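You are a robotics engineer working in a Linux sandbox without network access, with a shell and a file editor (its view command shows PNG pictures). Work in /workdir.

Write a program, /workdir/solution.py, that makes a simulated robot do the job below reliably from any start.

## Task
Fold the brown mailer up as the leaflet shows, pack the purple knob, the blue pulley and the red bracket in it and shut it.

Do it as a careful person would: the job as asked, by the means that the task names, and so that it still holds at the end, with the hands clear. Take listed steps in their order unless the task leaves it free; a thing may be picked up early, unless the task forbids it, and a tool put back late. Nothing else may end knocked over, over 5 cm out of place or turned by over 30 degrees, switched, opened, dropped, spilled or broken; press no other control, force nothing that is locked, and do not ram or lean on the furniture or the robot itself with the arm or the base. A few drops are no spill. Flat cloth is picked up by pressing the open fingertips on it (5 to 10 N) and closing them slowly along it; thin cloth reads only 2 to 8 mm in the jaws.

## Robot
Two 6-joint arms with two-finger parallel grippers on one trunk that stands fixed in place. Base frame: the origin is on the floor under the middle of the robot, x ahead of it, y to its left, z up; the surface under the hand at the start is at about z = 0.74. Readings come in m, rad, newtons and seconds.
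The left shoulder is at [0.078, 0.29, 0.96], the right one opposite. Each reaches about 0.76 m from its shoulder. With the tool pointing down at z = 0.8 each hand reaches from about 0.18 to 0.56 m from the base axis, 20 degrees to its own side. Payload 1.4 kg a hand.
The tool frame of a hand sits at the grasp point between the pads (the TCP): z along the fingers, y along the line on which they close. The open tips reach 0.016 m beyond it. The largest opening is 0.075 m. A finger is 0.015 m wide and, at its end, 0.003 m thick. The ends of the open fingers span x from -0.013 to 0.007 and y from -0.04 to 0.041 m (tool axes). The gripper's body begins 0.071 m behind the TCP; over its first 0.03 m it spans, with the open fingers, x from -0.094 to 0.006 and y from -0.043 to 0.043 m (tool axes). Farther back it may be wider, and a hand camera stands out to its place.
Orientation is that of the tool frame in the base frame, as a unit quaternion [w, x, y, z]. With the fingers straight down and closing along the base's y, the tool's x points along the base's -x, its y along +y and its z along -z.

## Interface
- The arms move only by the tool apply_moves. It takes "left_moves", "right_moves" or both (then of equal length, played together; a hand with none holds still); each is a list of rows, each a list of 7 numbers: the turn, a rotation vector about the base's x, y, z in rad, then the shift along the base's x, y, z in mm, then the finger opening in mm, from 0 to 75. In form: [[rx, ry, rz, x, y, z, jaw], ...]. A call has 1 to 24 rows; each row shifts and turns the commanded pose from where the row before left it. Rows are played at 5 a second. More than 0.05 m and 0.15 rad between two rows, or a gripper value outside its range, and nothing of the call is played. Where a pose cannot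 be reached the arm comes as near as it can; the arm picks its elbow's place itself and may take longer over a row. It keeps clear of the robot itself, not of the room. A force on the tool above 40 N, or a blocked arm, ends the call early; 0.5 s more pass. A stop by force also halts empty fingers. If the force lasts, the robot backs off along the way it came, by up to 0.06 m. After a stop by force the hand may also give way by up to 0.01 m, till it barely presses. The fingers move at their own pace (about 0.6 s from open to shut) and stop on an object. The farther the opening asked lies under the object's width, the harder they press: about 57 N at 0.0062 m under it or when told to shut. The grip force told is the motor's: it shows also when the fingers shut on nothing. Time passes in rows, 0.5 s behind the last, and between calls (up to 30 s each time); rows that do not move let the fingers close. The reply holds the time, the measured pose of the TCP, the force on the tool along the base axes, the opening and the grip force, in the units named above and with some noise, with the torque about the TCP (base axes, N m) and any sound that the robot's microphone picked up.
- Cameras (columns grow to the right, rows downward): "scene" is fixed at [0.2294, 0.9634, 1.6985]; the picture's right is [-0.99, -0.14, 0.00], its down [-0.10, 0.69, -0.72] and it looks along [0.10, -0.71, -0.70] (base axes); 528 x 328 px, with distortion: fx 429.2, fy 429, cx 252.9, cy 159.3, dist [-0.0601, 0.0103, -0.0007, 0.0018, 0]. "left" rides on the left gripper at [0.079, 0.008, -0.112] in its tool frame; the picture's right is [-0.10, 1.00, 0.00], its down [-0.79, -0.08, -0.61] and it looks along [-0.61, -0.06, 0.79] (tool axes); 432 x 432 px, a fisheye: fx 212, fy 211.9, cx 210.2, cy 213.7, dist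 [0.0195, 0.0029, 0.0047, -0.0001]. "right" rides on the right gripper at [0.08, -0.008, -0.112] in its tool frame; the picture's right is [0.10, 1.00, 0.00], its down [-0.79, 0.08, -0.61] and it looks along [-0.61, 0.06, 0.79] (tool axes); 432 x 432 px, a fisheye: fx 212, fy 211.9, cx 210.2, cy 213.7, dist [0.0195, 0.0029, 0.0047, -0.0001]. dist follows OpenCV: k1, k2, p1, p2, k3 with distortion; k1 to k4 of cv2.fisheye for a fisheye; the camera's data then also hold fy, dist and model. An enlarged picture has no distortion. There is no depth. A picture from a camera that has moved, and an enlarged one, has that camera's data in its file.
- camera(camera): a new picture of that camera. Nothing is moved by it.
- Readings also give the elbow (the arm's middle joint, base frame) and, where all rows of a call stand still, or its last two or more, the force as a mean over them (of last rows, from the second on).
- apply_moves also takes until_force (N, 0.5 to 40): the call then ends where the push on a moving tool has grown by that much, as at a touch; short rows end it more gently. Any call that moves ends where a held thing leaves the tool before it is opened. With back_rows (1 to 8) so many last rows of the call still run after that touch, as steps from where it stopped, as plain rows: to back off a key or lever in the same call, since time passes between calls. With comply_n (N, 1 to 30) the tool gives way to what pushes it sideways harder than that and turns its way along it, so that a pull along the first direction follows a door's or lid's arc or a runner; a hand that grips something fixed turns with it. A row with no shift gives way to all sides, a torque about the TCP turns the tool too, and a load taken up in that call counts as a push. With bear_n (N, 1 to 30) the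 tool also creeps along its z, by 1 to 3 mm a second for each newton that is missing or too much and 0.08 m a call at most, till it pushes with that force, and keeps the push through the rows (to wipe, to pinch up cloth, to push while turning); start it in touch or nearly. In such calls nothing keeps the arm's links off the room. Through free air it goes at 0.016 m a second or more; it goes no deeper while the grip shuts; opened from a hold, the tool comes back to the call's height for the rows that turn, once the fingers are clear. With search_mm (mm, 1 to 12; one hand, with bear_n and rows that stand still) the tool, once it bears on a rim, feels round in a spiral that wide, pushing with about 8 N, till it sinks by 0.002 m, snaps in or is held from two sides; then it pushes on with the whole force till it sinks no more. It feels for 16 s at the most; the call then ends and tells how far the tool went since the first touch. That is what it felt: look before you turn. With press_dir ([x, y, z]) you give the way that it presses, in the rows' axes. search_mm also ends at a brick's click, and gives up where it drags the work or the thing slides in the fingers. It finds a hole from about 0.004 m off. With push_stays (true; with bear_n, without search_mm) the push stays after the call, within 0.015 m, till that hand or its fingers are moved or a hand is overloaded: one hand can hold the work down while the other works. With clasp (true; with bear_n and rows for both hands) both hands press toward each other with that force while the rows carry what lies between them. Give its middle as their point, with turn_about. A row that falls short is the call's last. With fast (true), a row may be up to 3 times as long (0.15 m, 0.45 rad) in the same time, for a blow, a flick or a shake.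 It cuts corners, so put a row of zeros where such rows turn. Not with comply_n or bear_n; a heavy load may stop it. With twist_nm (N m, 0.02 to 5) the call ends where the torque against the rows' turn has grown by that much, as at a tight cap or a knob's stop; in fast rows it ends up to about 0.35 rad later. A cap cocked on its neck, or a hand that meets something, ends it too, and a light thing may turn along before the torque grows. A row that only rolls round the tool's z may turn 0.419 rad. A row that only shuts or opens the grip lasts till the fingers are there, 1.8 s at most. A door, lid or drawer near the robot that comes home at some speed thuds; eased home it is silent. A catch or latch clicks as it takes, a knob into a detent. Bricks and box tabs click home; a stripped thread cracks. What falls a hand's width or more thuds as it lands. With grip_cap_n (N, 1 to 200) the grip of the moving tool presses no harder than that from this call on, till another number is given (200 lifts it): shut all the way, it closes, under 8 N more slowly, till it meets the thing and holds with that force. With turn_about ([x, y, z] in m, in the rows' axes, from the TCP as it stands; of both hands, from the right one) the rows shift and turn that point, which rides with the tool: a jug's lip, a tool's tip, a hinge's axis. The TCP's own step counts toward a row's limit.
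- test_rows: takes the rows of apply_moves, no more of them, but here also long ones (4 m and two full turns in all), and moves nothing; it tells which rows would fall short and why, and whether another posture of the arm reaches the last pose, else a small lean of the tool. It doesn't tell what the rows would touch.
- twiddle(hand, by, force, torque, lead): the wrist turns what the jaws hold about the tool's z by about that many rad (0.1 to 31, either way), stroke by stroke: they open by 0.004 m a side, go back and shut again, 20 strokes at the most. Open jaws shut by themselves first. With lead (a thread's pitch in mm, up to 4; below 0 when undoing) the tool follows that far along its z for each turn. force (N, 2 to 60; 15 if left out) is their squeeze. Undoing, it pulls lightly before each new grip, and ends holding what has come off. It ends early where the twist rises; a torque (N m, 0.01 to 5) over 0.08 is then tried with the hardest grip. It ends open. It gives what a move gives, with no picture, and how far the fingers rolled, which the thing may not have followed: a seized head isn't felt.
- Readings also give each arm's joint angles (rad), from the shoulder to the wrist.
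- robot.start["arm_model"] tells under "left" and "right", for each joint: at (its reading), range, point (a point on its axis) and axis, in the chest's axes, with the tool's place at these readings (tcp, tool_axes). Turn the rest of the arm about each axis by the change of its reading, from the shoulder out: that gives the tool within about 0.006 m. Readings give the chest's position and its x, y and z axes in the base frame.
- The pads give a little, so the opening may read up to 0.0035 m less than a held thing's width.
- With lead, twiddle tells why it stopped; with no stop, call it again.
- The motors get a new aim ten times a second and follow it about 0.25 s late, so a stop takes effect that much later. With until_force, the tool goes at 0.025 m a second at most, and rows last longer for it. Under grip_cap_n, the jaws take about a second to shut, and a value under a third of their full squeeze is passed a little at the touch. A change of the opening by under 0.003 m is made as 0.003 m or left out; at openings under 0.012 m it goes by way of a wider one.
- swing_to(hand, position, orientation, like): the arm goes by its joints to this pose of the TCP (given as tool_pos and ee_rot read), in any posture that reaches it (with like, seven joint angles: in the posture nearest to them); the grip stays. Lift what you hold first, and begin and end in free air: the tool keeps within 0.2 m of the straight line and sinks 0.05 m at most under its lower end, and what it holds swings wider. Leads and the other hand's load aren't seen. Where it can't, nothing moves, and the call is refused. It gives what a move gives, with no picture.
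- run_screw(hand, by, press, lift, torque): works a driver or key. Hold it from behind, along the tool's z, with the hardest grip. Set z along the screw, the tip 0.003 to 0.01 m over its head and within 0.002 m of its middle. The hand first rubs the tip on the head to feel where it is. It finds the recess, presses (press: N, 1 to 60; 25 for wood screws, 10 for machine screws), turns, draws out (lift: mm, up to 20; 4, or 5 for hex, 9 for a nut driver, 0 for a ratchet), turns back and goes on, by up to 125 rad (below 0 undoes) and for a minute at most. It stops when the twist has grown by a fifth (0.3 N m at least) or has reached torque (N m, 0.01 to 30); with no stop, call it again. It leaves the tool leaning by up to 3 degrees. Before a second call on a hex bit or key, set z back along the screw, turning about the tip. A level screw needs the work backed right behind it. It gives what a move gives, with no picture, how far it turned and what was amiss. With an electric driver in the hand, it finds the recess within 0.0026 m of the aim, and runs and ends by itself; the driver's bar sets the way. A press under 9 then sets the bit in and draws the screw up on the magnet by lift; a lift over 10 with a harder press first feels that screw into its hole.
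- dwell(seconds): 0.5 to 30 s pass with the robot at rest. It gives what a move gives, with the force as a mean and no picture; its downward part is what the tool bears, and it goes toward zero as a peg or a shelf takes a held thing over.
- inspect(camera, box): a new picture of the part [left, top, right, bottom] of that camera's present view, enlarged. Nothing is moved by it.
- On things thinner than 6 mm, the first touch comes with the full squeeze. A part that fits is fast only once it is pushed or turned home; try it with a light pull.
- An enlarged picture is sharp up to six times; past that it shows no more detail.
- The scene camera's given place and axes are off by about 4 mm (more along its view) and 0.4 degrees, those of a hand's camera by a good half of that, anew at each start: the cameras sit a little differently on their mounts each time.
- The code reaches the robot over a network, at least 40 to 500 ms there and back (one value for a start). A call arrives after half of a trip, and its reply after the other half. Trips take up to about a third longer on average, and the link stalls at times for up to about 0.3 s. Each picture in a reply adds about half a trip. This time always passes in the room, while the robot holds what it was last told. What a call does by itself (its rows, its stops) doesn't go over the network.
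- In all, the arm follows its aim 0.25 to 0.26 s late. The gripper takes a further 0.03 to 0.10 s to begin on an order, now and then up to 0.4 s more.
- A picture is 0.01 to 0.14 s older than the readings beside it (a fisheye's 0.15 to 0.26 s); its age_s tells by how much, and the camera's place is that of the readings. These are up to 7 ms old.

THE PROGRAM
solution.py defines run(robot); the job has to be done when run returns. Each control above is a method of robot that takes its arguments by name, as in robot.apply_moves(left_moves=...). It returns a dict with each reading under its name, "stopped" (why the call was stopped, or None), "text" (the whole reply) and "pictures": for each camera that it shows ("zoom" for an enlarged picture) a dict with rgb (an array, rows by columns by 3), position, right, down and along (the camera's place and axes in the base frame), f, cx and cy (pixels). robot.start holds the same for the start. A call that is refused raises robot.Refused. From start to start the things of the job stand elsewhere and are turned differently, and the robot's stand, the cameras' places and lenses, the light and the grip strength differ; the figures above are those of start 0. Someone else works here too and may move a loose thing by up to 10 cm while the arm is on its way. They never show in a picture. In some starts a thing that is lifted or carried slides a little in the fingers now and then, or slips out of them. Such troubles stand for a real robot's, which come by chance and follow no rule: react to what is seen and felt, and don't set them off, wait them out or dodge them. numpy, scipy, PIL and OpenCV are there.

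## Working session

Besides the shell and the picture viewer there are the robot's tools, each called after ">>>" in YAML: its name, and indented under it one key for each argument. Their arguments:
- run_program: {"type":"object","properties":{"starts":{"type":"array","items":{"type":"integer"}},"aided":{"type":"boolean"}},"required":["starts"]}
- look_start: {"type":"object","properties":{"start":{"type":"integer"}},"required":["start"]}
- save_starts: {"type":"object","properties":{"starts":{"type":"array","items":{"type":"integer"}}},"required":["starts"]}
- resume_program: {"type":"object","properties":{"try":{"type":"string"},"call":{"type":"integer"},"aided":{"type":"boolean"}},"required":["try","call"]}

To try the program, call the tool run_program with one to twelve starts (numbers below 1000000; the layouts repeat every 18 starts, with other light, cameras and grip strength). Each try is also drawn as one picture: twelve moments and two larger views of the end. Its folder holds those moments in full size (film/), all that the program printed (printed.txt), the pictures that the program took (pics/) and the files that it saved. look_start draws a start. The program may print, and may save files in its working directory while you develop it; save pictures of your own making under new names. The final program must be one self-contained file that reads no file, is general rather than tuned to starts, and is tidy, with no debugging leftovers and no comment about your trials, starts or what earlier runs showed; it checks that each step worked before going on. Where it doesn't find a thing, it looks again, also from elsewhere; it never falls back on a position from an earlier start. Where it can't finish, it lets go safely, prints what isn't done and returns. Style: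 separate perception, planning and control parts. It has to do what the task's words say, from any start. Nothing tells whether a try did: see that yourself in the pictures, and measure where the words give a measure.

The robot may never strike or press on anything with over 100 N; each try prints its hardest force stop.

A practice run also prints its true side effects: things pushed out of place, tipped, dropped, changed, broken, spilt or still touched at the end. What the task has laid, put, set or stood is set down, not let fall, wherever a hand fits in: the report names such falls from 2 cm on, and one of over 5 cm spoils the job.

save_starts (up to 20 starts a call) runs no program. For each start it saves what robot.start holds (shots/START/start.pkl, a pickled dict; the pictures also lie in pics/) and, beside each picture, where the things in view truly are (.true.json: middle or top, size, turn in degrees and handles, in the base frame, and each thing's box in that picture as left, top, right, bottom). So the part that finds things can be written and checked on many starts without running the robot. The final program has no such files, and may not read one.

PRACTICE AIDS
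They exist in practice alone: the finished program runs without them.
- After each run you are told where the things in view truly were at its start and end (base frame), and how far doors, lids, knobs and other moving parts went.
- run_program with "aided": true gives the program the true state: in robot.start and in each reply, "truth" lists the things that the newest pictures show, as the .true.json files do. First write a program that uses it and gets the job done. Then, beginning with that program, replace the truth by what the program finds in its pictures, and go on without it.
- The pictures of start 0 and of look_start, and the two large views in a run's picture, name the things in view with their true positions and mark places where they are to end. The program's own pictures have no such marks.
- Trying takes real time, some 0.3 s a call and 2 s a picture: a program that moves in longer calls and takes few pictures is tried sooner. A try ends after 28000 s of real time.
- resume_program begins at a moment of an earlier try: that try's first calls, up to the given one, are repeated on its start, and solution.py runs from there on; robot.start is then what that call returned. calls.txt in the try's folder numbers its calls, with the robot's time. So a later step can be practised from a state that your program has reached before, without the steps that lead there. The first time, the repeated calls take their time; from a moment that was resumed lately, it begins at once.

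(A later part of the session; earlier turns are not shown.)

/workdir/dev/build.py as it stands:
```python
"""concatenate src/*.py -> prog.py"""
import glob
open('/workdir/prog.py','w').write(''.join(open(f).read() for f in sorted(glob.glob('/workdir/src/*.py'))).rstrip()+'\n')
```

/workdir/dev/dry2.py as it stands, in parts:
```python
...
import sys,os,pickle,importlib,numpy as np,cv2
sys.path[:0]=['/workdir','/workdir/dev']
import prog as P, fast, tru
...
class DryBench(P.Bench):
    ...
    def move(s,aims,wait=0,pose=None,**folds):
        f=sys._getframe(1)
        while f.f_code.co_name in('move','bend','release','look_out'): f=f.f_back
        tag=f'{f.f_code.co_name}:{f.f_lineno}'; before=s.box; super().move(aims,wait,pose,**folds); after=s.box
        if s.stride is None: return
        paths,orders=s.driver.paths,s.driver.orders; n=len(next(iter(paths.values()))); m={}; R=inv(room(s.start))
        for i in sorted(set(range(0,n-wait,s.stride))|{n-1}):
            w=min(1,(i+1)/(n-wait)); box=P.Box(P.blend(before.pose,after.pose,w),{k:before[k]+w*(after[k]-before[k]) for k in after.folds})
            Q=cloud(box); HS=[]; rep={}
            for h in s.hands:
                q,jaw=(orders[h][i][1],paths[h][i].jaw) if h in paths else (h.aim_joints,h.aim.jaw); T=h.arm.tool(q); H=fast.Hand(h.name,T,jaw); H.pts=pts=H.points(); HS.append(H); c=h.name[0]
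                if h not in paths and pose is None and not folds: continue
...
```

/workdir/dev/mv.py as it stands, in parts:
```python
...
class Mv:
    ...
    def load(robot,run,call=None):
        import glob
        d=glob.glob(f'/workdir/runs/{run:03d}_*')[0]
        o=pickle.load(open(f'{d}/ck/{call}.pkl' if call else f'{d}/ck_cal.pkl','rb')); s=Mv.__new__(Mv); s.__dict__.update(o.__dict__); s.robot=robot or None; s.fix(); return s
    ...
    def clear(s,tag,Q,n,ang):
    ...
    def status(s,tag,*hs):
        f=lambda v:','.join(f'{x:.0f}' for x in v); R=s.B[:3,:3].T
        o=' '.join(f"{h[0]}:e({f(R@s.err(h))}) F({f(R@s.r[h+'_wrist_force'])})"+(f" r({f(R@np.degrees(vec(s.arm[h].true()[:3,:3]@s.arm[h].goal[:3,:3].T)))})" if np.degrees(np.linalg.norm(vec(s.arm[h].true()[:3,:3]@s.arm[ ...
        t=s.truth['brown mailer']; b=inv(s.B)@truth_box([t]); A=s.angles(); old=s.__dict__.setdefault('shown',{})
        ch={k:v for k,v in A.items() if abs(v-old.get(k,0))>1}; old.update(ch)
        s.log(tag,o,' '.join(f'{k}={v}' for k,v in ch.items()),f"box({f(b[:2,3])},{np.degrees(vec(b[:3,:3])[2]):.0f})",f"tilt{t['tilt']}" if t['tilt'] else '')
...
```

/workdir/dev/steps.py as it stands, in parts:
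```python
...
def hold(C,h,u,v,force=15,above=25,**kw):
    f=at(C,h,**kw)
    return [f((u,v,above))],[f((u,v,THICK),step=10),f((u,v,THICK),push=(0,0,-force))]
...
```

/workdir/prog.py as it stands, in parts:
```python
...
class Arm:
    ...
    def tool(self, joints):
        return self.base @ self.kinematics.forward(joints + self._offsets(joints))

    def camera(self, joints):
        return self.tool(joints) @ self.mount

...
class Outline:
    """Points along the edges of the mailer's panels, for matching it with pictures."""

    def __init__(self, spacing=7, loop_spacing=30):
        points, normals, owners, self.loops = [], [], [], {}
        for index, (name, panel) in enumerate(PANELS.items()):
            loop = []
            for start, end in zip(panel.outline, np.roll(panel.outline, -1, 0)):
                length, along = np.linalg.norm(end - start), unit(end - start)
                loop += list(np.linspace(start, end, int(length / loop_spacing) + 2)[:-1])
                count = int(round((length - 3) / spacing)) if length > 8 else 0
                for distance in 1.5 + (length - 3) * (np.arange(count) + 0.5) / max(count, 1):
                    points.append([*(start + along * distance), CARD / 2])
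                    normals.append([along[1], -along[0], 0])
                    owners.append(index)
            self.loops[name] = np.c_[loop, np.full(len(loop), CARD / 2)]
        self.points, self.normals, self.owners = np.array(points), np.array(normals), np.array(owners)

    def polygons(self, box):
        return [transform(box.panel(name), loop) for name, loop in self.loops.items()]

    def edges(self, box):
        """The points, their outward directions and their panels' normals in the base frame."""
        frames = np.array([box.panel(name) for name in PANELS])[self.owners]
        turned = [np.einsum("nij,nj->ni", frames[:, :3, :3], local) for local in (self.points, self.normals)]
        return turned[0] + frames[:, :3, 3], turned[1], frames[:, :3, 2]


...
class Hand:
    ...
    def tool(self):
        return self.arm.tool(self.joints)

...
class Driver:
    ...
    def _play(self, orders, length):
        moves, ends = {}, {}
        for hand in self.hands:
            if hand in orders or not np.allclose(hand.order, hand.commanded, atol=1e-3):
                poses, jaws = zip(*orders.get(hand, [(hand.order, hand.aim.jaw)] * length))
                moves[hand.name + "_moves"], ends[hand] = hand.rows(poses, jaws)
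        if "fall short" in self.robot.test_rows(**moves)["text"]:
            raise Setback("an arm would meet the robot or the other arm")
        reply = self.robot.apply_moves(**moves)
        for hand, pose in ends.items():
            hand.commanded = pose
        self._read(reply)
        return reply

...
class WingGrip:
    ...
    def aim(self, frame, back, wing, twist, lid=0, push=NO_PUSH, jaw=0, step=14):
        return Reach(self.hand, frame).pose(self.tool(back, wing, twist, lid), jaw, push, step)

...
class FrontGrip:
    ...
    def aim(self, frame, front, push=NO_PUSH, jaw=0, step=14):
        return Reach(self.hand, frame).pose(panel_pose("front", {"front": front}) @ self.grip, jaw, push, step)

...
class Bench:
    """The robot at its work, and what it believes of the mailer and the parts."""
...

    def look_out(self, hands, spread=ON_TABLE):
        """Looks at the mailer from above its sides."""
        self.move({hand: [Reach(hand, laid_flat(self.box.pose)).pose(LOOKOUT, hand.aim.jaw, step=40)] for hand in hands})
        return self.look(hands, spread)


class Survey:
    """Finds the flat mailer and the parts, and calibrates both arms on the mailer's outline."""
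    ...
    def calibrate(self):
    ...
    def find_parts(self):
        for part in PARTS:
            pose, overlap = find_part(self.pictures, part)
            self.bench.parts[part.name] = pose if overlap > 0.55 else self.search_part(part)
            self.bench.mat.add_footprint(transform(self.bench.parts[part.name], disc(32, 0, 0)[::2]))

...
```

```bash
cd /workdir && cat > dev/har.py <<'E'
"""dev harness: runs prog.py's Job with a trace and checkpoints"""
import sys,os,pickle,time,traceback,numpy as np
sys.path[:0]=['/workdir','/workdir/dev']
import prog as P
TRACE=[]; S=dict(calls=0,t=0,chunk=0,truth=None,reply=None)
class Spy:
    def __init__(s,robot): s._r=robot; s.start=robot.start; s.Refused=robot.Refused
    def __getattr__(s,name):
        f=getattr(s._r,name)
        def call(**kw):
            S['calls']+=1; r=f(**kw)
            if 't' in r: S['t']=r['t']; S['reply']=r
            if 'truth' in r: S['truth']=r['truth']
            if name=='camera': TRACE.append(dict(kind='raw',call=S['calls'],camera=kw['camera'],data=r['pictures'][kw['camera']],truth=r.get('truth')))
            if name!='camera' and (r.get('stopped') or r.get('heard') or 'fall short' in r['text']):
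                note(name,'stop',r.get('stopped'),'heard',r.get('heard'),r['text'][:400] if name=='test_rows' else '')
            return r
        return call
def where():
    f=sys._getframe(2)
    while f.f_code.co_name in('move','bend','release','look_out','look','_look','_move'): f=f.f_back
    return f'{f.f_code.co_name}:{f.f_lineno}'
def note(*a): TRACE.append(dict(kind='note',call=S['calls'],t=S['t'],text=' '.join(map(str,a))))
def snap(kind,tag,b,**kw):
    r=S['reply'] or {}
    TRACE.append(dict(kind=kind,tag=tag,call=S['calls'],t=S['t'],cpu=time.process_time(),box=(b.box.pose,dict(b.box.folds)),parts=dict(b.parts),truth=S['truth'],
        hands={h.name:dict(tool=h.tool(),aim=h.aim.pose,jaw=h.aim.jaw,push=h.aim.push,width=h.width,hold=h.hold and h.hold.thing,joints=h.joints,camera=h.arm.camera(h.joints),force=r.get(h.name+'_wrist_force')) for h in b.hands},**kw))
_move0,_look0=P.Bench.move,P.Bench.look
def _move(b,aims,*a,**k):
    tag=where()
    try: _move0(b,aims,*a,**k)
    finally: snap('move',tag,b,moved=[h.name for h in aims])
def _look(b,hands,*a,**k):
    tag=where(); guess=(b.box.pose,dict(b.box.folds))
    try: return _look0(b,hands,*a,**k)
    finally: snap('look',tag,b,guess=guess,eyes=[h.name for h in hands],fit=S.pop('fit',None))
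_refit0=P.refit_box
def _refit(*a,**k):
    s=_refit0(*a,**k); S['fit']=(s.hits,s.agreement,a[2],a[3]); return s
P.Bench.move,P.Bench.look,P.refit_box=_move,_look,_refit
def flush():
    if TRACE: os.makedirs('tr',exist_ok=True); pickle.dump(TRACE,open(f"tr/{S['calls']:04d}.pkl",'wb')); TRACE.clear()
def checkpoint(job,name):
    d=job.bench.driver; r=d.robot; d.robot=None; os.makedirs('ck',exist_ok=True)
    pickle.dump((job,S['calls']),open(f"ck/{S['calls']:04d}_{name}.pkl",'wb')); d.robot=r; flush()
def go(robot,ck=None,until=None,fix=None,attempts=None):
    spy=Spy(robot)
    if ck:
        import glob
        job,S['calls']=pickle.load(open(glob.glob(f'/workdir/runs/{ck}*')[0],'rb')); job.bench.driver.robot=spy
        if fix: fix(job)
    else: job=P.Job(spy)
    if attempts: P.Job.ATTEMPTS=attempts
    attempt0,recover0=P.Job.attempt,P.Job.recover
    class Halt(Exception): pass
    def attempt(self,name,step):
        ok=attempt0(self,name,step); note('STEP',name,ok); snap('step',name,self.bench)
        if ok:
            self.done+=1; checkpoint(self,step.__name__); self.done-=1
        if step.__name__==until: raise Halt
        return ok
    def recover(self):
        note('SETBACK',repr(sys.exc_info()[1])); flush(); return recover0(self)
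    P.Job.attempt,P.Job.recover=attempt,recover
    try: job.run()
    except Halt: pass
    except Exception: note('CRASH',traceback.format_exc()); print(traceback.format_exc()[-500:])
    finally: flush(); print('t',S['t'],'calls',S['calls'],'cpu',round(time.process_time()))
E
cat > src/9_job.py <<'E'
# ======================================================================================
# The job
# ======================================================================================


class Job:
    ATTEMPTS = 3

    def __init__(self, robot):
        self.bench = Bench(robot)
        self.done = 0

    def steps(self):
        return [("finding the mailer and the parts", self.survey)]

    def survey(self):
        survey = Survey(self.bench)
        survey.calibrate()
        survey.find_parts()

    def recover(self):
        pass

    def attempt(self, name, step):
        for _ in range(self.ATTEMPTS):
            try:
                step()
                return True
            except (Setback, self.bench.driver.robot.Refused) as trouble:
                print(f"While {name}: {trouble}")
                self.recover()
        return False

    def run(self):
        steps = self.steps()
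        while self.done < len(steps) and self.attempt(*steps[self.done]):
            self.done += 1


def run(robot):
    Job(robot).run()
E
python3 dev/build.py && cat > solution.py <<'E'
import sys; sys.path.insert(0,'/workdir/dev')
import har
def run(robot): har.go(robot,until='survey')
E
python3 -c "import solution"
```

```text
(no output)
```

>>> run_program:
  starts: [0,1,2,3,6,9,10,12,14,15,16,17]
  aided: true

```text
start 0: the program ran to its end; ended at 20 s after 28 calls; force stops 0; side effects: none; picture: runs/061_start0/film.png
truly, at the start (base frame, m): brown mailer middle [0.273, 0.05, 0.741], turned -111.0 degrees; purple knob middle [0.479, 0.291, 0.75], turned 9.0 degrees; brown mailer inside top [0.277, 0.049, 0.743], turned -111.0 degrees; blue pulley middle [0.318, -0.201, 0.75], turned -165.0 degrees; red bracket middle [0.453, -0.226, 0.75], turned -50.0 degrees; brown mailer right back ear middle [0.311, -0.096, 0.741], turned to 0.0 degrees (shut 90.0, open 0.0); brown mailer right lid wing middle [0.402, -0.117, 0.741], turned to 0.0 degrees (shut 90.0, open 0.0); brown mailer right outer wall middle [0.227, -0.068, 0.741], turned to 0.0 degrees (shut 90.0, open 0.0); brown mailer right wall top middle [0.215, -0.098, 0.741], turned to 0.0 degrees (shut 90.0, open 0.0); brown mailer right inner wall middle [0.203, -0.128, 0.741], turned to 0.0 degrees (shut 90.0, open 0.0); brown mailer back wall middle [0.358, 0.017, 0.741], turned to -0.0 degrees (shut 90.0, open 0.0); brown mailer lid middle [0.44, -0.015, 0.741], turned to -0.0 degrees (shut 90.0, open 0.0); crank middle [0.356, -0.31, 0.766], turned 90.0 degrees; brown mailer left outer wall middle [0.32, 0.169, 0.741], turned to 0.0 degrees (shut 90.0, open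 0.0); spool pinion middle [0.426, -0.296, 0.774], turned -90.0 degrees; brown mailer right front ear middle [0.145, -0.031, 0.741], turned to -0.0 degrees (shut 90.0, open 0.0)
truly, at the end (base frame, m): brown mailer middle [0.273, 0.05, 0.741], turned -111.0 degrees; purple knob middle [0.479, 0.291, 0.75], turned 9.0 degrees; brown mailer inside top [0.277, 0.049, 0.743], turned -111.0 degrees; blue pulley middle [0.318, -0.201, 0.75], turned -165.0 degrees; red bracket middle [0.453, -0.226, 0.75], turned -50.0 degrees; brown mailer left inner wall middle [0.343, 0.229, 0.741], turned to 0.0 degrees (shut 90.0, open 0.0); brown mailer left wall top middle [0.332, 0.199, 0.741], turned to 0.0 degrees (shut 90.0, open 0.0); brown mailer right back ear middle [0.311, -0.096, 0.741], turned to 0.0 degrees (shut 90.0, open 0.0); brown mailer left outer wall middle [0.32, 0.169, 0.741], turned to 0.0 degrees (shut 90.0, open 0.0); brown mailer right lid wing middle [0.402, -0.117, 0.741], turned to 0.0 degrees (shut 90.0, open 0.0); brown mailer left back ear middle [0.401, 0.131, 0.741], turned to 0.0 degrees (shut 90.0, open 0.0); brown mailer left front ear middle [0.235, 0.197, 0.741], turned to -0.0 degrees (shut 90.0, open 0.0); brown mailer right outer wall middle [0.227, -0.068, 0.741], turned to 0.0 degrees (shut 90.0, open 0.0); brown mailer right wall top middle [0.215, -0.098, 0.741], turned to 0.0 degrees (shut 90.0, open 0.0); brown mailer back wall middle [0.358, 0.017, 0.741], turned to -0.0 degrees (shut 90.0, open 0.0); brown mailer lid middle [0.44, -0.015, 0.741], turned to -0.0 degrees (shut 90.0, open 0.0)
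truly, parts that move: brown mailer right back ear turns from 90 (shut) to 0 (open) degrees: 0 at the start, 0 to 0 on the way, 0 at the end; brown mailer right lid wing turns from 90 (shut) to 0 (open) degrees: 0 at the start, 0 to 0 on the way, 0 at the end; brown mailer right outer wall turns from 90 (shut) to 0 (open) degrees: 0 at the start, 0 to 0 on the way, 0 at the end; brown mailer right wall top turns from 90 (shut) to 0 (open) degrees: 0 at the start, 0 to 0 on the way, 0 at the end; brown mailer right inner wall turns from 90 (shut) to 0 (open) degrees: 0 at the start, 0 to 0 on the way, 0 at the end; brown mailer back wall turns from 90 (shut) to 0 (open) degrees: -0 at the start, -0 to -0 on the way, -0 at the end; brown mailer lid turns from 90 (shut) to 0 (open) degrees: -0 at the start, -0 to -0 on the way, -0 at the end; brown mailer left outer wall turns from 90 (shut) to 0 (open) degrees: 0 at the start, 0 to 0 on the way, 0 at the end
t 19.9 calls 28 cpu 3

start 1: the program ran to its end; ended at 29 s after 28 calls; force stops 0; side effects: none; picture: runs/061_start1/film.png
truly, at the start (base frame, m): brown mailer middle [0.35, -0.034, 0.741], turned -103.0 degrees; purple knob middle [0.526, 0.186, 0.75], turned -100.0 degrees; brown mailer inside top [0.354, -0.035, 0.743], turned -103.0 degrees; blue pulley middle [0.433, -0.296, 0.75], turned -69.0 degrees; red bracket middle [0.284, -0.303, 0.75], turned 160.0 degrees; brown mailer right inner wall middle [0.306, -0.22, 0.741], turned to 0.0 degrees (shut 90.0, open 0.0); brown mailer right wall top middle [0.314, -0.189, 0.741], turned to 0.0 degrees (shut 90.0, open 0.0); brown mailer right outer wall middle [0.321, -0.158, 0.741], turned to 0.0 degrees (shut 90.0,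 open 0.0); brown mailer right back ear middle [0.409, -0.173, 0.741], turned to 0.0 degrees (shut 90.0, open 0.0); brown mailer right front ear middle [0.235, -0.132, 0.741], turned to -0.0 degrees (shut 90.0, open 0.0); crank middle [0.356, -0.41, 0.766], turned 90.0 degrees; brown mailer left front ear middle [0.291, 0.106, 0.741], turned to -0.0 degrees (shut 90.0, open 0.0); brown mailer front wall middle [0.262, -0.013, 0.741], turned to 0.0 degrees (shut 90.0, open 0.0); spool pinion middle [0.426, -0.396, 0.774], turned -90.0 degrees; brown mailer right lid wing middle [0.501, -0.181, 0.741], turned to 0.0 degrees (shut 90.0, open 0.0); brown mailer back wall middle [0.438, -0.055, 0.741], turned to -0.0 degrees (shut 90.0, open 0.0)
truly, at the end (base frame, m): brown mailer middle [0.35, -0.034, 0.741], turned -103.0 degrees; purple knob middle [0.526, 0.186, 0.75], turned -100.0 degrees; brown mailer inside top [0.354, -0.035, 0.743], turned -103.0 degrees; blue pulley middle [0.433, -0.296, 0.75], turned -69.0 degrees; red bracket middle [0.284, -0.303, 0.75], turned 160.0 degrees; brown mailer left wall top middle [0.387, 0.122, 0.741], turned to 0.0 degrees (shut 90.0, open 0.0); brown mailer left inner wall middle [0.394, 0.153, 0.741], turned to 0.0 degrees (shut 90.0, open 0.0); brown mailer right back ear middle [0.409, -0.173, 0.741], turned to 0.0 degrees (shut 90.0, open 0.0); brown mailer left outer wall middle [0.379, 0.09, 0.741], turned to 0.0 degrees (shut 90.0, open 0.0); brown mailer right wall top middle [0.314, -0.189, 0.741], turned to 0.0 degrees (shut 90.0, open 0.0); brown mailer right outer wall middle [0.321, -0.158, 0.741], turned to 0.0 degrees (shut 90.0, open 0.0); brown mailer right inner wall middle [0.306, -0.22, 0.741], turned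 to 0.0 degrees (shut 90.0, open 0.0); brown mailer left back ear middle [0.465, 0.065, 0.741], turned to 0.0 degrees (shut 90.0, open 0.0); brown mailer right lid wing middle [0.501, -0.181, 0.741], turned to 0.0 degrees (shut 90.0, open 0.0); brown mailer left front ear middle [0.291, 0.106, 0.741], turned to -0.0 degrees (shut 90.0, open 0.0); brown mailer back wall middle [0.438, -0.055, 0.741], turned to -0.0 degrees (shut 90.0, open 0.0)
truly, parts that move: brown mailer right inner wall turns from 90 (shut) to 0 (open) degrees: 0 at the start, 0 to 0 on the way, 0 at the end; brown mailer right wall top turns from 90 (shut) to 0 (open) degrees: 0 at the start, 0 to 0 on the way, 0 at the end; brown mailer right outer wall turns from 90 (shut) to 0 (open) degrees: 0 at the start, 0 to 0 on the way, 0 at the end; brown mailer right back ear turns from 90 (shut) to 0 (open) degrees: 0 at the start, 0 to 0 on the way, 0 at the end; brown mailer right front ear turns from 90 (shut) to 0 (open) degrees: -0 at the start, -0 to -0 on the way, -0 at the end; brown mailer left front ear turns from 90 (shut) to 0 (open) degrees: -0 at the start, -0 to -0 on the way, -0 at the end; brown mailer front wall turns from 90 (shut) to 0 (open) degrees: 0 at the start, 0 to 0 on the way, 0 at the end; brown mailer right lid wing turns from 90 (shut) to 0 (open) degrees: 0 at the start, 0 to 0 on the way, 0 at the end
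t 27.9 calls 28 cpu 2

start 2: the program ran to its end; ended at 24 s after 28 calls; force stops 0; side effects: none; picture: runs/061_start2/film.png
truly, at the start (base frame, m): brown mailer middle [0.334, -0.041, 0.741], turned -107.0 degrees; purple knob middle [0.512, 0.137, 0.75], turned -25.0 degrees; brown mailer inside top [0.337, -0.042, 0.743], turned -107.0 degrees; blue pulley middle [0.494, -0.355, 0.75], turned 173.0 degrees; red bracket middle [0.346, -0.38, 0.75], turned 149.0 degrees; brown mailer front wall middle [0.248, -0.014, 0.741], turned to 0.0 degrees (shut 90.0, open 0.0); brown mailer left front ear middle [0.285, 0.103, 0.741], turned to -0.0 degrees (shut 90.0, open 0.0); brown mailer left outer wall middle [0.372, 0.081, 0.741], turned to 0.0 degrees (shut 90.0, open 0.0); brown mailer left wall top middle [0.381, 0.112, 0.741], turned to 0.0 degrees (shut 90.0, open 0.0); brown mailer left inner wall middle [0.391, 0.142, 0.741], turned to 0.0 degrees (shut 90.0, open 0.0); brown mailer right inner wall middle [0.276, -0.224, 0.741], turned to 0.0 degrees (shut 90.0, open 0.0); brown mailer right front ear middle [0.212, -0.131, 0.741], turned to -0.0 degrees (shut 90.0, open 0.0); brown mailer right wall top middle [0.286, -0.193, 0.741], turned to 0.0 degrees (shut 90.0, open 0.0); brown mailer back wall middle [0.42, -0.068, 0.741], turned to -0.0 degrees (shut 90.0, open 0.0); brown mailer left back ear middle [0.455, 0.049, 0.741], turned to 0.0 degrees (shut 90.0, open 0.0); brown mailer right outer wall middle [0.296, -0.162, 0.741], turned to 0.0 degrees (shut 90.0, open 0.0)
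truly, at the end (base frame, m): brown mailer middle [0.334, -0.041, 0.741], turned -107.0 degrees; purple knob middle [0.512, 0.137, 0.75], turned -25.0 degrees; brown mailer inside top [0.337, -0.042, 0.743], turned -107.0 degrees; blue pulley middle [0.494, -0.355, 0.75], turned 173.0 degrees; red bracket middle [0.346, -0.38, 0.75], turned 149.0 degrees; brown mailer left wall top middle [0.381, 0.112, 0.741], turned to 0.0 degrees (shut 90.0, open 0.0); brown mailer left inner wall middle [0.391, 0.142, 0.741], turned to 0.0 degrees (shut 90.0, open 0.0); brown mailer right back ear middle [0.382, -0.184, 0.741], turned to 0.0 degrees (shut 90.0, open 0.0); brown mailer left outer wall middle [0.372, 0.081, 0.741], turned to 0.0 degrees (shut 90.0, open 0.0); brown mailer left front ear middle [0.285, 0.103, 0.741], turned to -0.0 degrees (shut 90.0, open 0.0); brown mailer right lid wing middle [0.474, -0.198, 0.741], turned to 0.0 degrees (shut 90.0, open 0.0); brown mailer right wall top middle [0.286, -0.193, 0.741], turned to 0.0 degrees (shut 90.0, open 0.0); brown mailer right outer wall middle [0.296, -0.162, 0.741], turned to 0.0 degrees (shut 90.0, open 0.0); brown mailer right inner wall middle [0.276, -0.224, 0.741], turned to 0.0 degrees (shut 90.0, open 0.0); brown mailer left back ear middle [0.455, 0.049, 0.741], turned to 0.0 degrees (shut 90.0, open 0.0); brown mailer back wall middle [0.42, -0.068, 0.741], turned to -0.0 degrees (shut 90.0, open 0.0)
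truly, parts that move: brown mailer front wall turns from 90 (shut) to 0 (open) degrees: 0 at the start, 0 to 0 on the way, 0 at the end; brown mailer left front ear turns from 90 (shut) to 0 (open) degrees: -0 at the start, -0 to -0 on the way, -0 at the end; brown mailer left outer wall turns from 90 (shut) to 0 (open) degrees: 0 at the start, 0 to 0 on the way, 0 at the end; brown mailer left wall top turns from 90 (shut) to 0 (open) degrees: 0 at the start, 0 to 0 on the way, 0 at the end; brown mailer left inner wall turns from 90 (shut) to 0 (open) degrees: 0 at the start, 0 to 0 on the way, 0 at the end; brown mailer right inner wall turns from 90 (shut) to 0 (open) degrees: 0 at the start, 0 to 0 on the way, 0 at the end; brown mailer right front ear turns from 90 (shut) to 0 (open) degrees: -0 at the start, -0 to -0 on the way, -0 at the end; brown mailer right wall top turns from 90 (shut) to 0 (open) degrees: 0 at the start, 0 to 0 on the way, 0 at the end
t 23.3 calls 28 cpu 2

start 3: the program ran to its end; ended at 32 s after 29 calls; force stops 0; side effects: none; picture: runs/061_start3/film.png
truly, at the start (base frame, m): brown mailer middle [0.389, 0.052, 0.741], turned -107.0 degrees; purple knob middle [0.637, 0.262, 0.75], turned 110.0 degrees; brown mailer inside top [0.393, 0.051, 0.743], turned -107.0 degrees; blue pulley middle [0.462, -0.197, 0.75], turned -128.0 degrees; red bracket middle [0.375, -0.237, 0.75], turned -28.0 degrees; brown mailer front wall middle [0.303, 0.078, 0.741], turned to 0.0 degrees (shut 90.0, open 0.0); brown mailer right inner wall middle [0.334, -0.132, 0.741], turned to 0.0 degrees (shut 90.0, open 0.0); brown mailer right wall top middle [0.344, -0.101, 0.741], turned to 0.0 degrees (shut 90.0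, open 0.0); brown mailer left front ear middle [0.339, 0.195, 0.741], turned to -0.0 degrees (shut 90.0, open 0.0); brown mailer right outer wall middle [0.353, -0.07, 0.741], turned to 0.0 degrees (shut 90.0, open 0.0); brown mailer right back ear middle [0.44, -0.091, 0.741], turned to 0.0 degrees (shut 90.0, open 0.0); brown mailer left outer wall middle [0.426, 0.174, 0.741], turned to 0.0 degrees (shut 90.0, open 0.0); brown mailer left wall top middle [0.435, 0.205, 0.741], turned to 0.0 degrees (shut 90.0, open 0.0); brown mailer right front ear middle [0.269, -0.04, 0.741], turned to -0.0 degrees (shut 90.0, open 0.0); brown mailer left inner wall middle [0.444, 0.236, 0.741], turned to 0.0 degrees (shut 90.0, open 0.0); brown mailer back wall middle [0.476, 0.026, 0.741], turned to -0.0 degrees (shut 90.0, open 0.0)
truly, at the end (base frame, m): brown mailer middle [0.389, 0.052, 0.741], turned -107.0 degrees; purple knob middle [0.637, 0.262, 0.75], turned 110.0 degrees; brown mailer inside top [0.393, 0.051, 0.743], turned -107.0 degrees; blue pulley middle [0.462, -0.197, 0.75], turned -128.0 degrees; red bracket middle [0.375, -0.237, 0.75], turned -28.0 degrees; brown mailer left inner wall middle [0.444, 0.236, 0.741], turned to 0.0 degrees (shut 90.0, open 0.0); brown mailer left wall top middle [0.435, 0.205, 0.741], turned to 0.0 degrees (shut 90.0, open 0.0); brown mailer right back ear middle [0.44, -0.091, 0.741], turned to 0.0 degrees (shut 90.0, open 0.0); brown mailer left outer wall middle [0.426, 0.174, 0.741], turned to 0.0 degrees (shut 90.0, open 0.0); brown mailer right lid wing middle [0.532, -0.104, 0.741], turned to 0.0 degrees (shut 90.0, open 0.0); brown mailer right wall top middle [0.344, -0.101, 0.741], turned to 0.0 degrees (shut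 90.0, open 0.0); brown mailer right outer wall middle [0.353, -0.07, 0.741], turned to 0.0 degrees (shut 90.0, open 0.0); brown mailer left front ear middle [0.339, 0.195, 0.741], turned to -0.0 degrees (shut 90.0, open 0.0); brown mailer right inner wall middle [0.334, -0.132, 0.741], turned to 0.0 degrees (shut 90.0, open 0.0); brown mailer left back ear middle [0.51, 0.144, 0.741], turned to 0.0 degrees (shut 90.0, open 0.0); brown mailer back wall middle [0.476, 0.026, 0.741], turned to -0.0 degrees (shut 90.0, open 0.0)
truly, parts that move: brown mailer front wall turns from 90 (shut) to 0 (open) degrees: 0 at the start, 0 to 0 on the way, 0 at the end; brown mailer right inner wall turns from 90 (shut) to 0 (open) degrees: 0 at the start, 0 to 0 on the way, 0 at the end; brown mailer right wall top turns from 90 (shut) to 0 (open) degrees: 0 at the start, 0 to 0 on the way, 0 at the end; brown mailer left front ear turns from 90 (shut) to 0 (open) degrees: -0 at the start, -0 to -0 on the way, -0 at the end; brown mailer right outer wall turns from 90 (shut) to 0 (open) degrees: 0 at the start, 0 to 0 on the way, 0 at the end; brown mailer right back ear turns from 90 (shut) to 0 (open) degrees: 0 at the start, 0 to 0 on the way, 0 at the end; brown mailer left outer wall turns from 90 (shut) to 0 (open) degrees: 0 at the start, 0 to 0 on the way, 0 at the end; brown mailer left wall top turns from 90 (shut) to 0 (open) degrees: 0 at the start, 0 to 0 on the way, 0 at the end
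t 30.9 calls 29 cpu 3

start 6: the program ran to its end; ended at 30 s after 28 calls; force stops 0; side effects: none; picture: runs/061_start6/film.png
truly, at the start (base frame, m): brown mailer middle [0.303, 0.069, 0.741], turned -89.0 degrees; purple knob middle [0.469, 0.276, 0.75], turned -79.0 degrees; brown mailer inside top [0.307, 0.069, 0.743], turned -89.0 degrees; blue pulley middle [0.396, -0.212, 0.75], turned -71.0 degrees; red bracket middle [0.497, -0.188, 0.75], turned -152.0 degrees; brown mailer left back ear middle [0.391, 0.192, 0.741], turned to 0.0 degrees (shut 90.0, open 0.0); brown mailer left outer wall middle [0.302, 0.196, 0.741], turned to 0.0 degrees (shut 90.0, open 0.0); brown mailer left wall top middle [0.301, 0.229, 0.741], turned to 0.0 degrees (shut 90.0, open 0.0); brown mailer left inner wall middle [0.301, 0.261, 0.741], turned to 0.0 degrees (shut 90.0, open 0.0); brown mailer left lid wing middle [0.483, 0.179, 0.741], turned to 0.0 degrees (shut 90.0, open 0.0); brown mailer right inner wall middle [0.304, -0.123, 0.741], turned to 0.0 degrees (shut 90.0, open 0.0); brown mailer right wall top middle [0.304, -0.091, 0.741], turned to 0.0 degrees (shut 90.0, open 0.0); brown mailer back wall middle [0.393, 0.07, 0.741], turned to -0.0 degrees (shut 90.0, open 0.0); brown mailer right outer wall middle [0.304, -0.059, 0.741], turned to 0.0 degrees (shut 90.0, open 0.0); brown mailer left front ear middle [0.212, 0.19, 0.741], turned to -0.0 degrees (shut 90.0, open 0.0); brown mailer right front ear middle [0.215, -0.054, 0.741], turned to -0.0 degrees (shut 90.0, open 0.0)
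truly, at the end (base frame, m): brown mailer middle [0.303, 0.069, 0.741], turned -89.0 degrees; purple knob middle [0.469, 0.276, 0.75], turned -79.0 degrees; brown mailer inside top [0.307, 0.069, 0.743], turned -89.0 degrees; blue pulley middle [0.396, -0.212, 0.75], turned -71.0 degrees; red bracket middle [0.497, -0.188, 0.75], turned -152.0 degrees; brown mailer right wall top middle [0.304, -0.091, 0.741], turned to 0.0 degrees (shut 90.0, open 0.0); brown mailer right inner wall middle [0.304, -0.123, 0.741], turned to 0.0 degrees (shut 90.0, open 0.0); brown mailer left wall top middle [0.301, 0.229, 0.741], turned to 0.0 degrees (shut 90.0, open 0.0); brown mailer left inner wall middle [0.301, 0.261, 0.741], turned to 0.0 degrees (shut 90.0, open 0.0); brown mailer right back ear middle [0.393, -0.053, 0.741], turned to 0.0 degrees (shut 90.0, open 0.0); brown mailer right outer wall middle [0.304, -0.059, 0.741], turned to 0.0 degrees (shut 90.0, open 0.0); brown mailer left back ear middle [0.391, 0.192, 0.741], turned to 0.0 degrees (shut 90.0, open 0.0); brown mailer left outer wall middle [0.302, 0.196, 0.741], turned to 0.0 degrees (shut 90.0, open 0.0); brown mailer right front ear middle [0.215, -0.054, 0.741], turned to -0.0 degrees (shut 90.0, open 0.0); brown mailer left lid wing middle [0.483, 0.179, 0.741], turned to 0.0 degrees (shut 90.0, open 0.0); brown mailer right lid wing middle [0.484, -0.038, 0.741], turned to 0.0 degrees (shut 90.0, open 0.0)
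truly, parts that move: brown mailer left back ear turns from 90 (shut) to 0 (open) degrees: 0 at the start, 0 to 0 on the way, 0 at the end; brown mailer left outer wall turns from 90 (shut) to 0 (open) degrees: 0 at the start, 0 to 0 on the way, 0 at the end; brown mailer left wall top turns from 90 (shut) to 0 (open) degrees: 0 at the start, 0 to 0 on the way, 0 at the end; brown mailer left inner wall turns from 90 (shut) to 0 (open) degrees: 0 at the start, 0 to 0 on the way, 0 at the end; brown mailer left lid wing turns from 90 (shut) to 0 (open) degrees: 0 at the start, 0 to 0 on the way, 0 at the end; brown mailer right inner wall turns from 90 (shut) to 0 (open) degrees: 0 at the start, 0 to 0 on the way, 0 at the end; brown mailer right wall top turns from 90 (shut) to 0 (open) degrees: 0 at the start, 0 to 0 on the way, 0 at the end; brown mailer back wall turns from 90 (shut) to 0 (open) degrees: -0 at the start, -0 to -0 on the way, -0 at the end
t 28.4 calls 28 cpu 2

start 9: the program ran to its end; ended at 32 s after 28 calls; force stops 0; side effects: none; picture: runs/061_start9/film.png
truly, at the start (base frame, m): brown mailer middle [0.329, 0.055, 0.741], turned -113.0 degrees; purple knob middle [0.509, 0.237, 0.75], turned 167.0 degrees; brown mailer inside top [0.333, 0.053, 0.743], turned -113.0 degrees; blue pulley middle [0.555, -0.232, 0.75], turned -51.0 degrees; red bracket middle [0.389, -0.203, 0.75], turned 54.0 degrees; brown mailer front wall middle [0.246, 0.091, 0.741], turned to 0.0 degrees (shut 90.0, open 0.0); bearing plate middle [0.32, -0.42, 0.744], turned -90.0 degrees; spacer tube middle [0.406, -0.452, 0.763], turned -90.0 degrees; brown mailer left front ear middle [0.296, 0.203, 0.741], turned to -0.0 degrees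 (shut 90.0, open 0.0); spacer tube middle [0.406, -0.4, 0.763], turned -90.0 degrees; brown mailer left outer wall middle [0.38, 0.172, 0.741], turned to 0.0 degrees (shut 90.0, open 0.0); brown mailer right front ear middle [0.199, -0.022, 0.741], turned to -0.0 degrees (shut 90.0, open 0.0); brown mailer left wall top middle [0.392, 0.202, 0.741], turned to 0.0 degrees (shut 90.0, open 0.0); brown mailer right outer wall middle [0.279, -0.062, 0.741], turned to 0.0 degrees (shut 90.0, open 0.0); brown mailer back wall middle [0.412, 0.019, 0.741], turned to -0.0 degrees (shut 90.0, open 0.0); double gear middle [0.476, -0.448, 0.774], turned -90.0 degrees
truly, at the end (base frame, m): brown mailer middle [0.329, 0.055, 0.741], turned -113.0 degrees; purple knob middle [0.509, 0.237, 0.75], turned 167.0 degrees; brown mailer inside top [0.333, 0.053, 0.743], turned -113.0 degrees; blue pulley middle [0.555, -0.232, 0.75], turned -51.0 degrees; red bracket middle [0.389, -0.203, 0.75], turned 54.0 degrees; brown mailer left wall top middle [0.392, 0.202, 0.741], turned to 0.0 degrees (shut 90.0, open 0.0); brown mailer left inner wall middle [0.405, 0.231, 0.741], turned to 0.0 degrees (shut 90.0, open 0.0); brown mailer right back ear middle [0.363, -0.093, 0.741], turned to 0.0 degrees (shut 90.0, open 0.0); brown mailer left outer wall middle [0.38, 0.172, 0.741], turned to 0.0 degrees (shut 90.0, open 0.0); brown mailer right lid wing middle [0.452, -0.116, 0.741], turned to 0.0 degrees (shut 90.0, open 0.0); brown mailer left front ear middle [0.296, 0.203, 0.741], turned to -0.0 degrees (shut 90.0, open 0.0); brown mailer right outer wall middle [0.279, -0.062, 0.741], turned to 0.0 degrees (shut 90.0, open 0.0); brown mailer right wall top middle [0.266, -0.092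, 0.741], turned to 0.0 degrees (shut 90.0, open 0.0); brown mailer left back ear middle [0.459, 0.132, 0.741], turned to 0.0 degrees (shut 90.0, open 0.0); brown mailer right inner wall middle [0.253, -0.121, 0.741], turned to 0.0 degrees (shut 90.0, open 0.0); brown mailer back wall middle [0.412, 0.019, 0.741], turned to -0.0 degrees (shut 90.0, open 0.0)
truly, parts that move: brown mailer front wall turns from 90 (shut) to 0 (open) degrees: 0 at the start, 0 to 0 on the way, 0 at the end; brown mailer left front ear turns from 90 (shut) to 0 (open) degrees: -0 at the start, -0 to -0 on the way, -0 at the end; brown mailer left outer wall turns from 90 (shut) to 0 (open) degrees: 0 at the start, 0 to 0 on the way, 0 at the end; brown mailer right front ear turns from 90 (shut) to 0 (open) degrees: -0 at the start, -0 to -0 on the way, -0 at the end; brown mailer left wall top turns from 90 (shut) to 0 (open) degrees: 0 at the start, 0 to 0 on the way, 0 at the end; brown mailer right outer wall turns from 90 (shut) to 0 (open) degrees: 0 at the start, 0 to 0 on the way, 0 at the end; brown mailer back wall turns from 90 (shut) to 0 (open) degrees: -0 at the start, -0 to -0 on the way, -0 at the end; brown mailer right back ear turns from 90 (shut) to 0 (open) degrees: 0 at the start, 0 to 0 on the way, 0 at the end
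t 31.0 calls 28 cpu 2

start 10: the program ran to its end; ended at 22 s after 28 calls; force stops 0; side effects: none; picture: runs/061_start10/film.png
truly, at the start (base frame, m): brown mailer middle [0.277, 0.174, 0.741], turned -85.0 degrees; purple knob middle [0.406, 0.378, 0.75], turned -165.0 degrees; brown mailer inside top [0.281, 0.174, 0.743], turned -85.0 degrees; blue pulley middle [0.563, -0.015, 0.75], turned 131.0 degrees; red bracket middle [0.371, -0.174, 0.75], turned 1.0 degrees; brown mailer right inner wall middle [0.292, -0.017, 0.741], turned to 0.0 degrees (shut 90.0, open 0.0); brown mailer right wall top middle [0.29, 0.015, 0.741], turned to 0.0 degrees (shut 90.0, open 0.0); brown mailer right outer wall middle [0.287, 0.047, 0.741], turned to 0.0 degrees (shut 90.0, open 0.0); brown mailer right front ear middle [0.198, 0.045, 0.741], turned to -0.0 degrees (shut 90.0, open 0.0); brown mailer right back ear middle [0.376, 0.059, 0.741], turned to 0.0 degrees (shut 90.0, open 0.0); brown mailer left outer wall middle [0.266, 0.301, 0.741], turned to 0.0 degrees (shut 90.0, open 0.0); brown mailer left wall top middle [0.264, 0.333, 0.741], turned to 0.0 degrees (shut 90.0, open 0.0); brown mailer left inner wall middle [0.261, 0.365, 0.741], turned to 0.0 degrees (shut 90.0, open 0.0); brown mailer left back ear middle [0.356, 0.303, 0.741], turned to 0.0 degrees (shut 90.0, open 0.0); brown mailer left front ear middle [0.178, 0.289, 0.741], turned to -0.0 degrees (shut 90.0, open 0.0); crank middle [0.356, -0.26, 0.766], turned 90.0 degrees
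truly, at the end (base frame, m): brown mailer middle [0.277, 0.174, 0.741], turned -85.0 degrees; purple knob middle [0.406, 0.378, 0.75], turned -165.0 degrees; brown mailer inside top [0.281, 0.174, 0.743], turned -85.0 degrees; blue pulley middle [0.563, -0.015, 0.75], turned 131.0 degrees; red bracket middle [0.371, -0.174, 0.75], turned 1.0 degrees; brown mailer left back ear middle [0.356, 0.303, 0.741], turned to 0.0 degrees (shut 90.0, open 0.0); brown mailer right inner wall middle [0.292, -0.017, 0.741], turned to 0.0 degrees (shut 90.0, open 0.0); brown mailer back wall middle [0.367, 0.181, 0.741], turned to -0.0 degrees (shut 90.0, open 0.0); brown mailer left lid wing middle [0.448, 0.296, 0.741], turned to 0.0 degrees (shut 90.0, open 0.0); brown mailer left outer wall middle [0.266, 0.301, 0.741], turned to 0.0 degrees (shut 90.0, open 0.0); brown mailer right wall top middle [0.29, 0.015, 0.741], turned to 0.0 degrees (shut 90.0, open 0.0); brown mailer left wall top middle [0.264, 0.333, 0.741], turned to 0.0 degrees (shut 90.0, open 0.0); brown mailer lid middle [0.456, 0.188, 0.741], turned to -0.0 degrees (shut 90.0, open 0.0); brown mailer right back ear middle [0.376, 0.059, 0.741], turned to 0.0 degrees (shut 90.0, open 0.0); brown mailer right outer wall middle [0.287, 0.047, 0.741], turned to 0.0 degrees (shut 90.0, open 0.0); brown mailer left inner wall middle [0.261, 0.365, 0.741], turned to 0.0 degrees (shut 90.0, open 0.0)
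truly, parts that move: brown mailer right inner wall turns from 90 (shut) to 0 (open) degrees: 0 at the start, 0 to 0 on the way, 0 at the end; brown mailer right wall top turns from 90 (shut) to 0 (open) degrees: 0 at the start, 0 to 0 on the way, 0 at the end; brown mailer right outer wall turns from 90 (shut) to 0 (open) degrees: 0 at the start, 0 to 0 on the way, 0 at the end; brown mailer right front ear turns from 90 (shut) to 0 (open) degrees: -0 at the start, -0 to -0 on the way, -0 at the end; brown mailer right back ear turns from 90 (shut) to 0 (open) degrees: 0 at the start, 0 to 0 on the way, 0 at the end; brown mailer left outer wall turns from 90 (shut) to 0 (open) degrees: 0 at the start, 0 to 0 on the way, 0 at the end; brown mailer left wall top turns from 90 (shut) to 0 (open) degrees: 0 at the start, 0 to 0 on the way, 0 at the end; brown mailer left inner wall turns from 90 (shut) to 0 (open) degrees: 0 at the start, 0 to 0 on the way, 0 at the end
t 21.1 calls 28 cpu 2

start 12: the program ran to its end; ended at 21 s after 28 calls; force stops 0; side effects: none; picture: runs/061_start12/film.png
truly, at the start (base frame, m): brown mailer middle [0.355, -0.009, 0.741], turned -53.0 degrees; purple knob middle [0.619, 0.214, 0.75], turned -129.0 degrees; brown mailer inside top [0.358, -0.007, 0.743], turned -53.0 degrees; blue pulley middle [0.28, -0.224, 0.75], turned 66.0 degrees; red bracket middle [0.534, -0.237, 0.75], turned -96.0 degrees; brown mailer left outer wall middle [0.279, 0.093, 0.741], turned to 0.0 degrees (shut 90.0, open 0.0); brown mailer left wall top middle [0.26, 0.119, 0.741], turned to 0.0 degrees (shut 90.0, open 0.0); brown mailer left inner wall middle [0.241, 0.145, 0.741], turned to 0.0 degrees (shut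 90.0, open 0.0); brown mailer left front ear middle [0.21, 0.036, 0.741], turned to -0.0 degrees (shut 90.0, open 0.0); brown mailer left back ear middle [0.354, 0.142, 0.741], turned to 0.0 degrees (shut 90.0, open 0.0); brown mailer front wall middle [0.283, -0.063, 0.741], turned to 0.0 degrees (shut 90.0, open 0.0); brown mailer right front ear middle [0.356, -0.16, 0.741], turned to -0.0 degrees (shut 90.0, open 0.0); brown mailer back wall middle [0.428, 0.045, 0.741], turned to -0.0 degrees (shut 90.0, open 0.0); brown mailer left lid wing middle [0.435, 0.186, 0.741], turned to 0.0 degrees (shut 90.0, open 0.0); brown mailer right outer wall middle [0.431, -0.111, 0.741], turned to 0.0 degrees (shut 90.0, open 0.0); crank middle [0.356, -0.36, 0.766], turned 90.0 degrees
truly, at the end (base frame, m): brown mailer middle [0.355, -0.009, 0.741], turned -53.0 degrees; purple knob middle [0.619, 0.214, 0.75], turned -129.0 degrees; brown mailer inside top [0.358, -0.007, 0.743], turned -53.0 degrees; blue pulley middle [0.28, -0.224, 0.75], turned 66.0 degrees; red bracket middle [0.534, -0.237, 0.75], turned -96.0 degrees; brown mailer left lid wing middle [0.435, 0.186, 0.741], turned to 0.0 degrees (shut 90.0, open 0.0); brown mailer right front ear middle [0.356, -0.16, 0.741], turned to -0.0 degrees (shut 90.0, open 0.0); brown mailer left back ear middle [0.354, 0.142, 0.741], turned to 0.0 degrees (shut 90.0, open 0.0); brown mailer right wall top middle [0.45, -0.137, 0.741], turned to 0.0 degrees (shut 90.0, open 0.0); brown mailer right inner wall middle [0.469, -0.163, 0.741], turned to 0.0 degrees (shut 90.0, open 0.0); brown mailer right outer wall middle [0.431, -0.111, 0.741], turned to 0.0 degrees (shut 90.0, open 0.0); brown mailer lid middle [0.499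, 0.098, 0.741], turned to -0.0 degrees (shut 90.0, open 0.0); brown mailer back wall middle [0.428, 0.045, 0.741], turned to -0.0 degrees (shut 90.0, open 0.0); brown mailer left outer wall middle [0.279, 0.093, 0.741], turned to 0.0 degrees (shut 90.0, open 0.0); spool pinion middle [0.426, -0.346, 0.774], turned -90.0 degrees; brown mailer left wall top middle [0.26, 0.119, 0.741], turned to 0.0 degrees (shut 90.0, open 0.0)
truly, parts that move: brown mailer left outer wall turns from 90 (shut) to 0 (open) degrees: 0 at the start, 0 to 0 on the way, 0 at the end; brown mailer left wall top turns from 90 (shut) to 0 (open) degrees: 0 at the start, 0 to 0 on the way, 0 at the end; brown mailer left inner wall turns from 90 (shut) to 0 (open) degrees: 0 at the start, 0 to 0 on the way, 0 at the end; brown mailer left front ear turns from 90 (shut) to 0 (open) degrees: -0 at the start, -0 to -0 on the way, -0 at the end; brown mailer left back ear turns from 90 (shut) to 0 (open) degrees: 0 at the start, 0 to 0 on the way, 0 at the end; brown mailer front wall turns from 90 (shut) to 0 (open) degrees: 0 at the start, 0 to 0 on the way, 0 at the end; brown mailer right front ear turns from 90 (shut) to 0 (open) degrees: -0 at the start, -0 to -0 on the way, -0 at the end; brown mailer back wall turns from 90 (shut) to 0 (open) degrees: -0 at the start, -0 to -0 on the way, -0 at the end
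t 20.3 calls 28 cpu 3

start 14: the program ran to its end; ended at 32 s after 28 calls; force stops 0; side effects: none; picture: runs/061_start14/film.png
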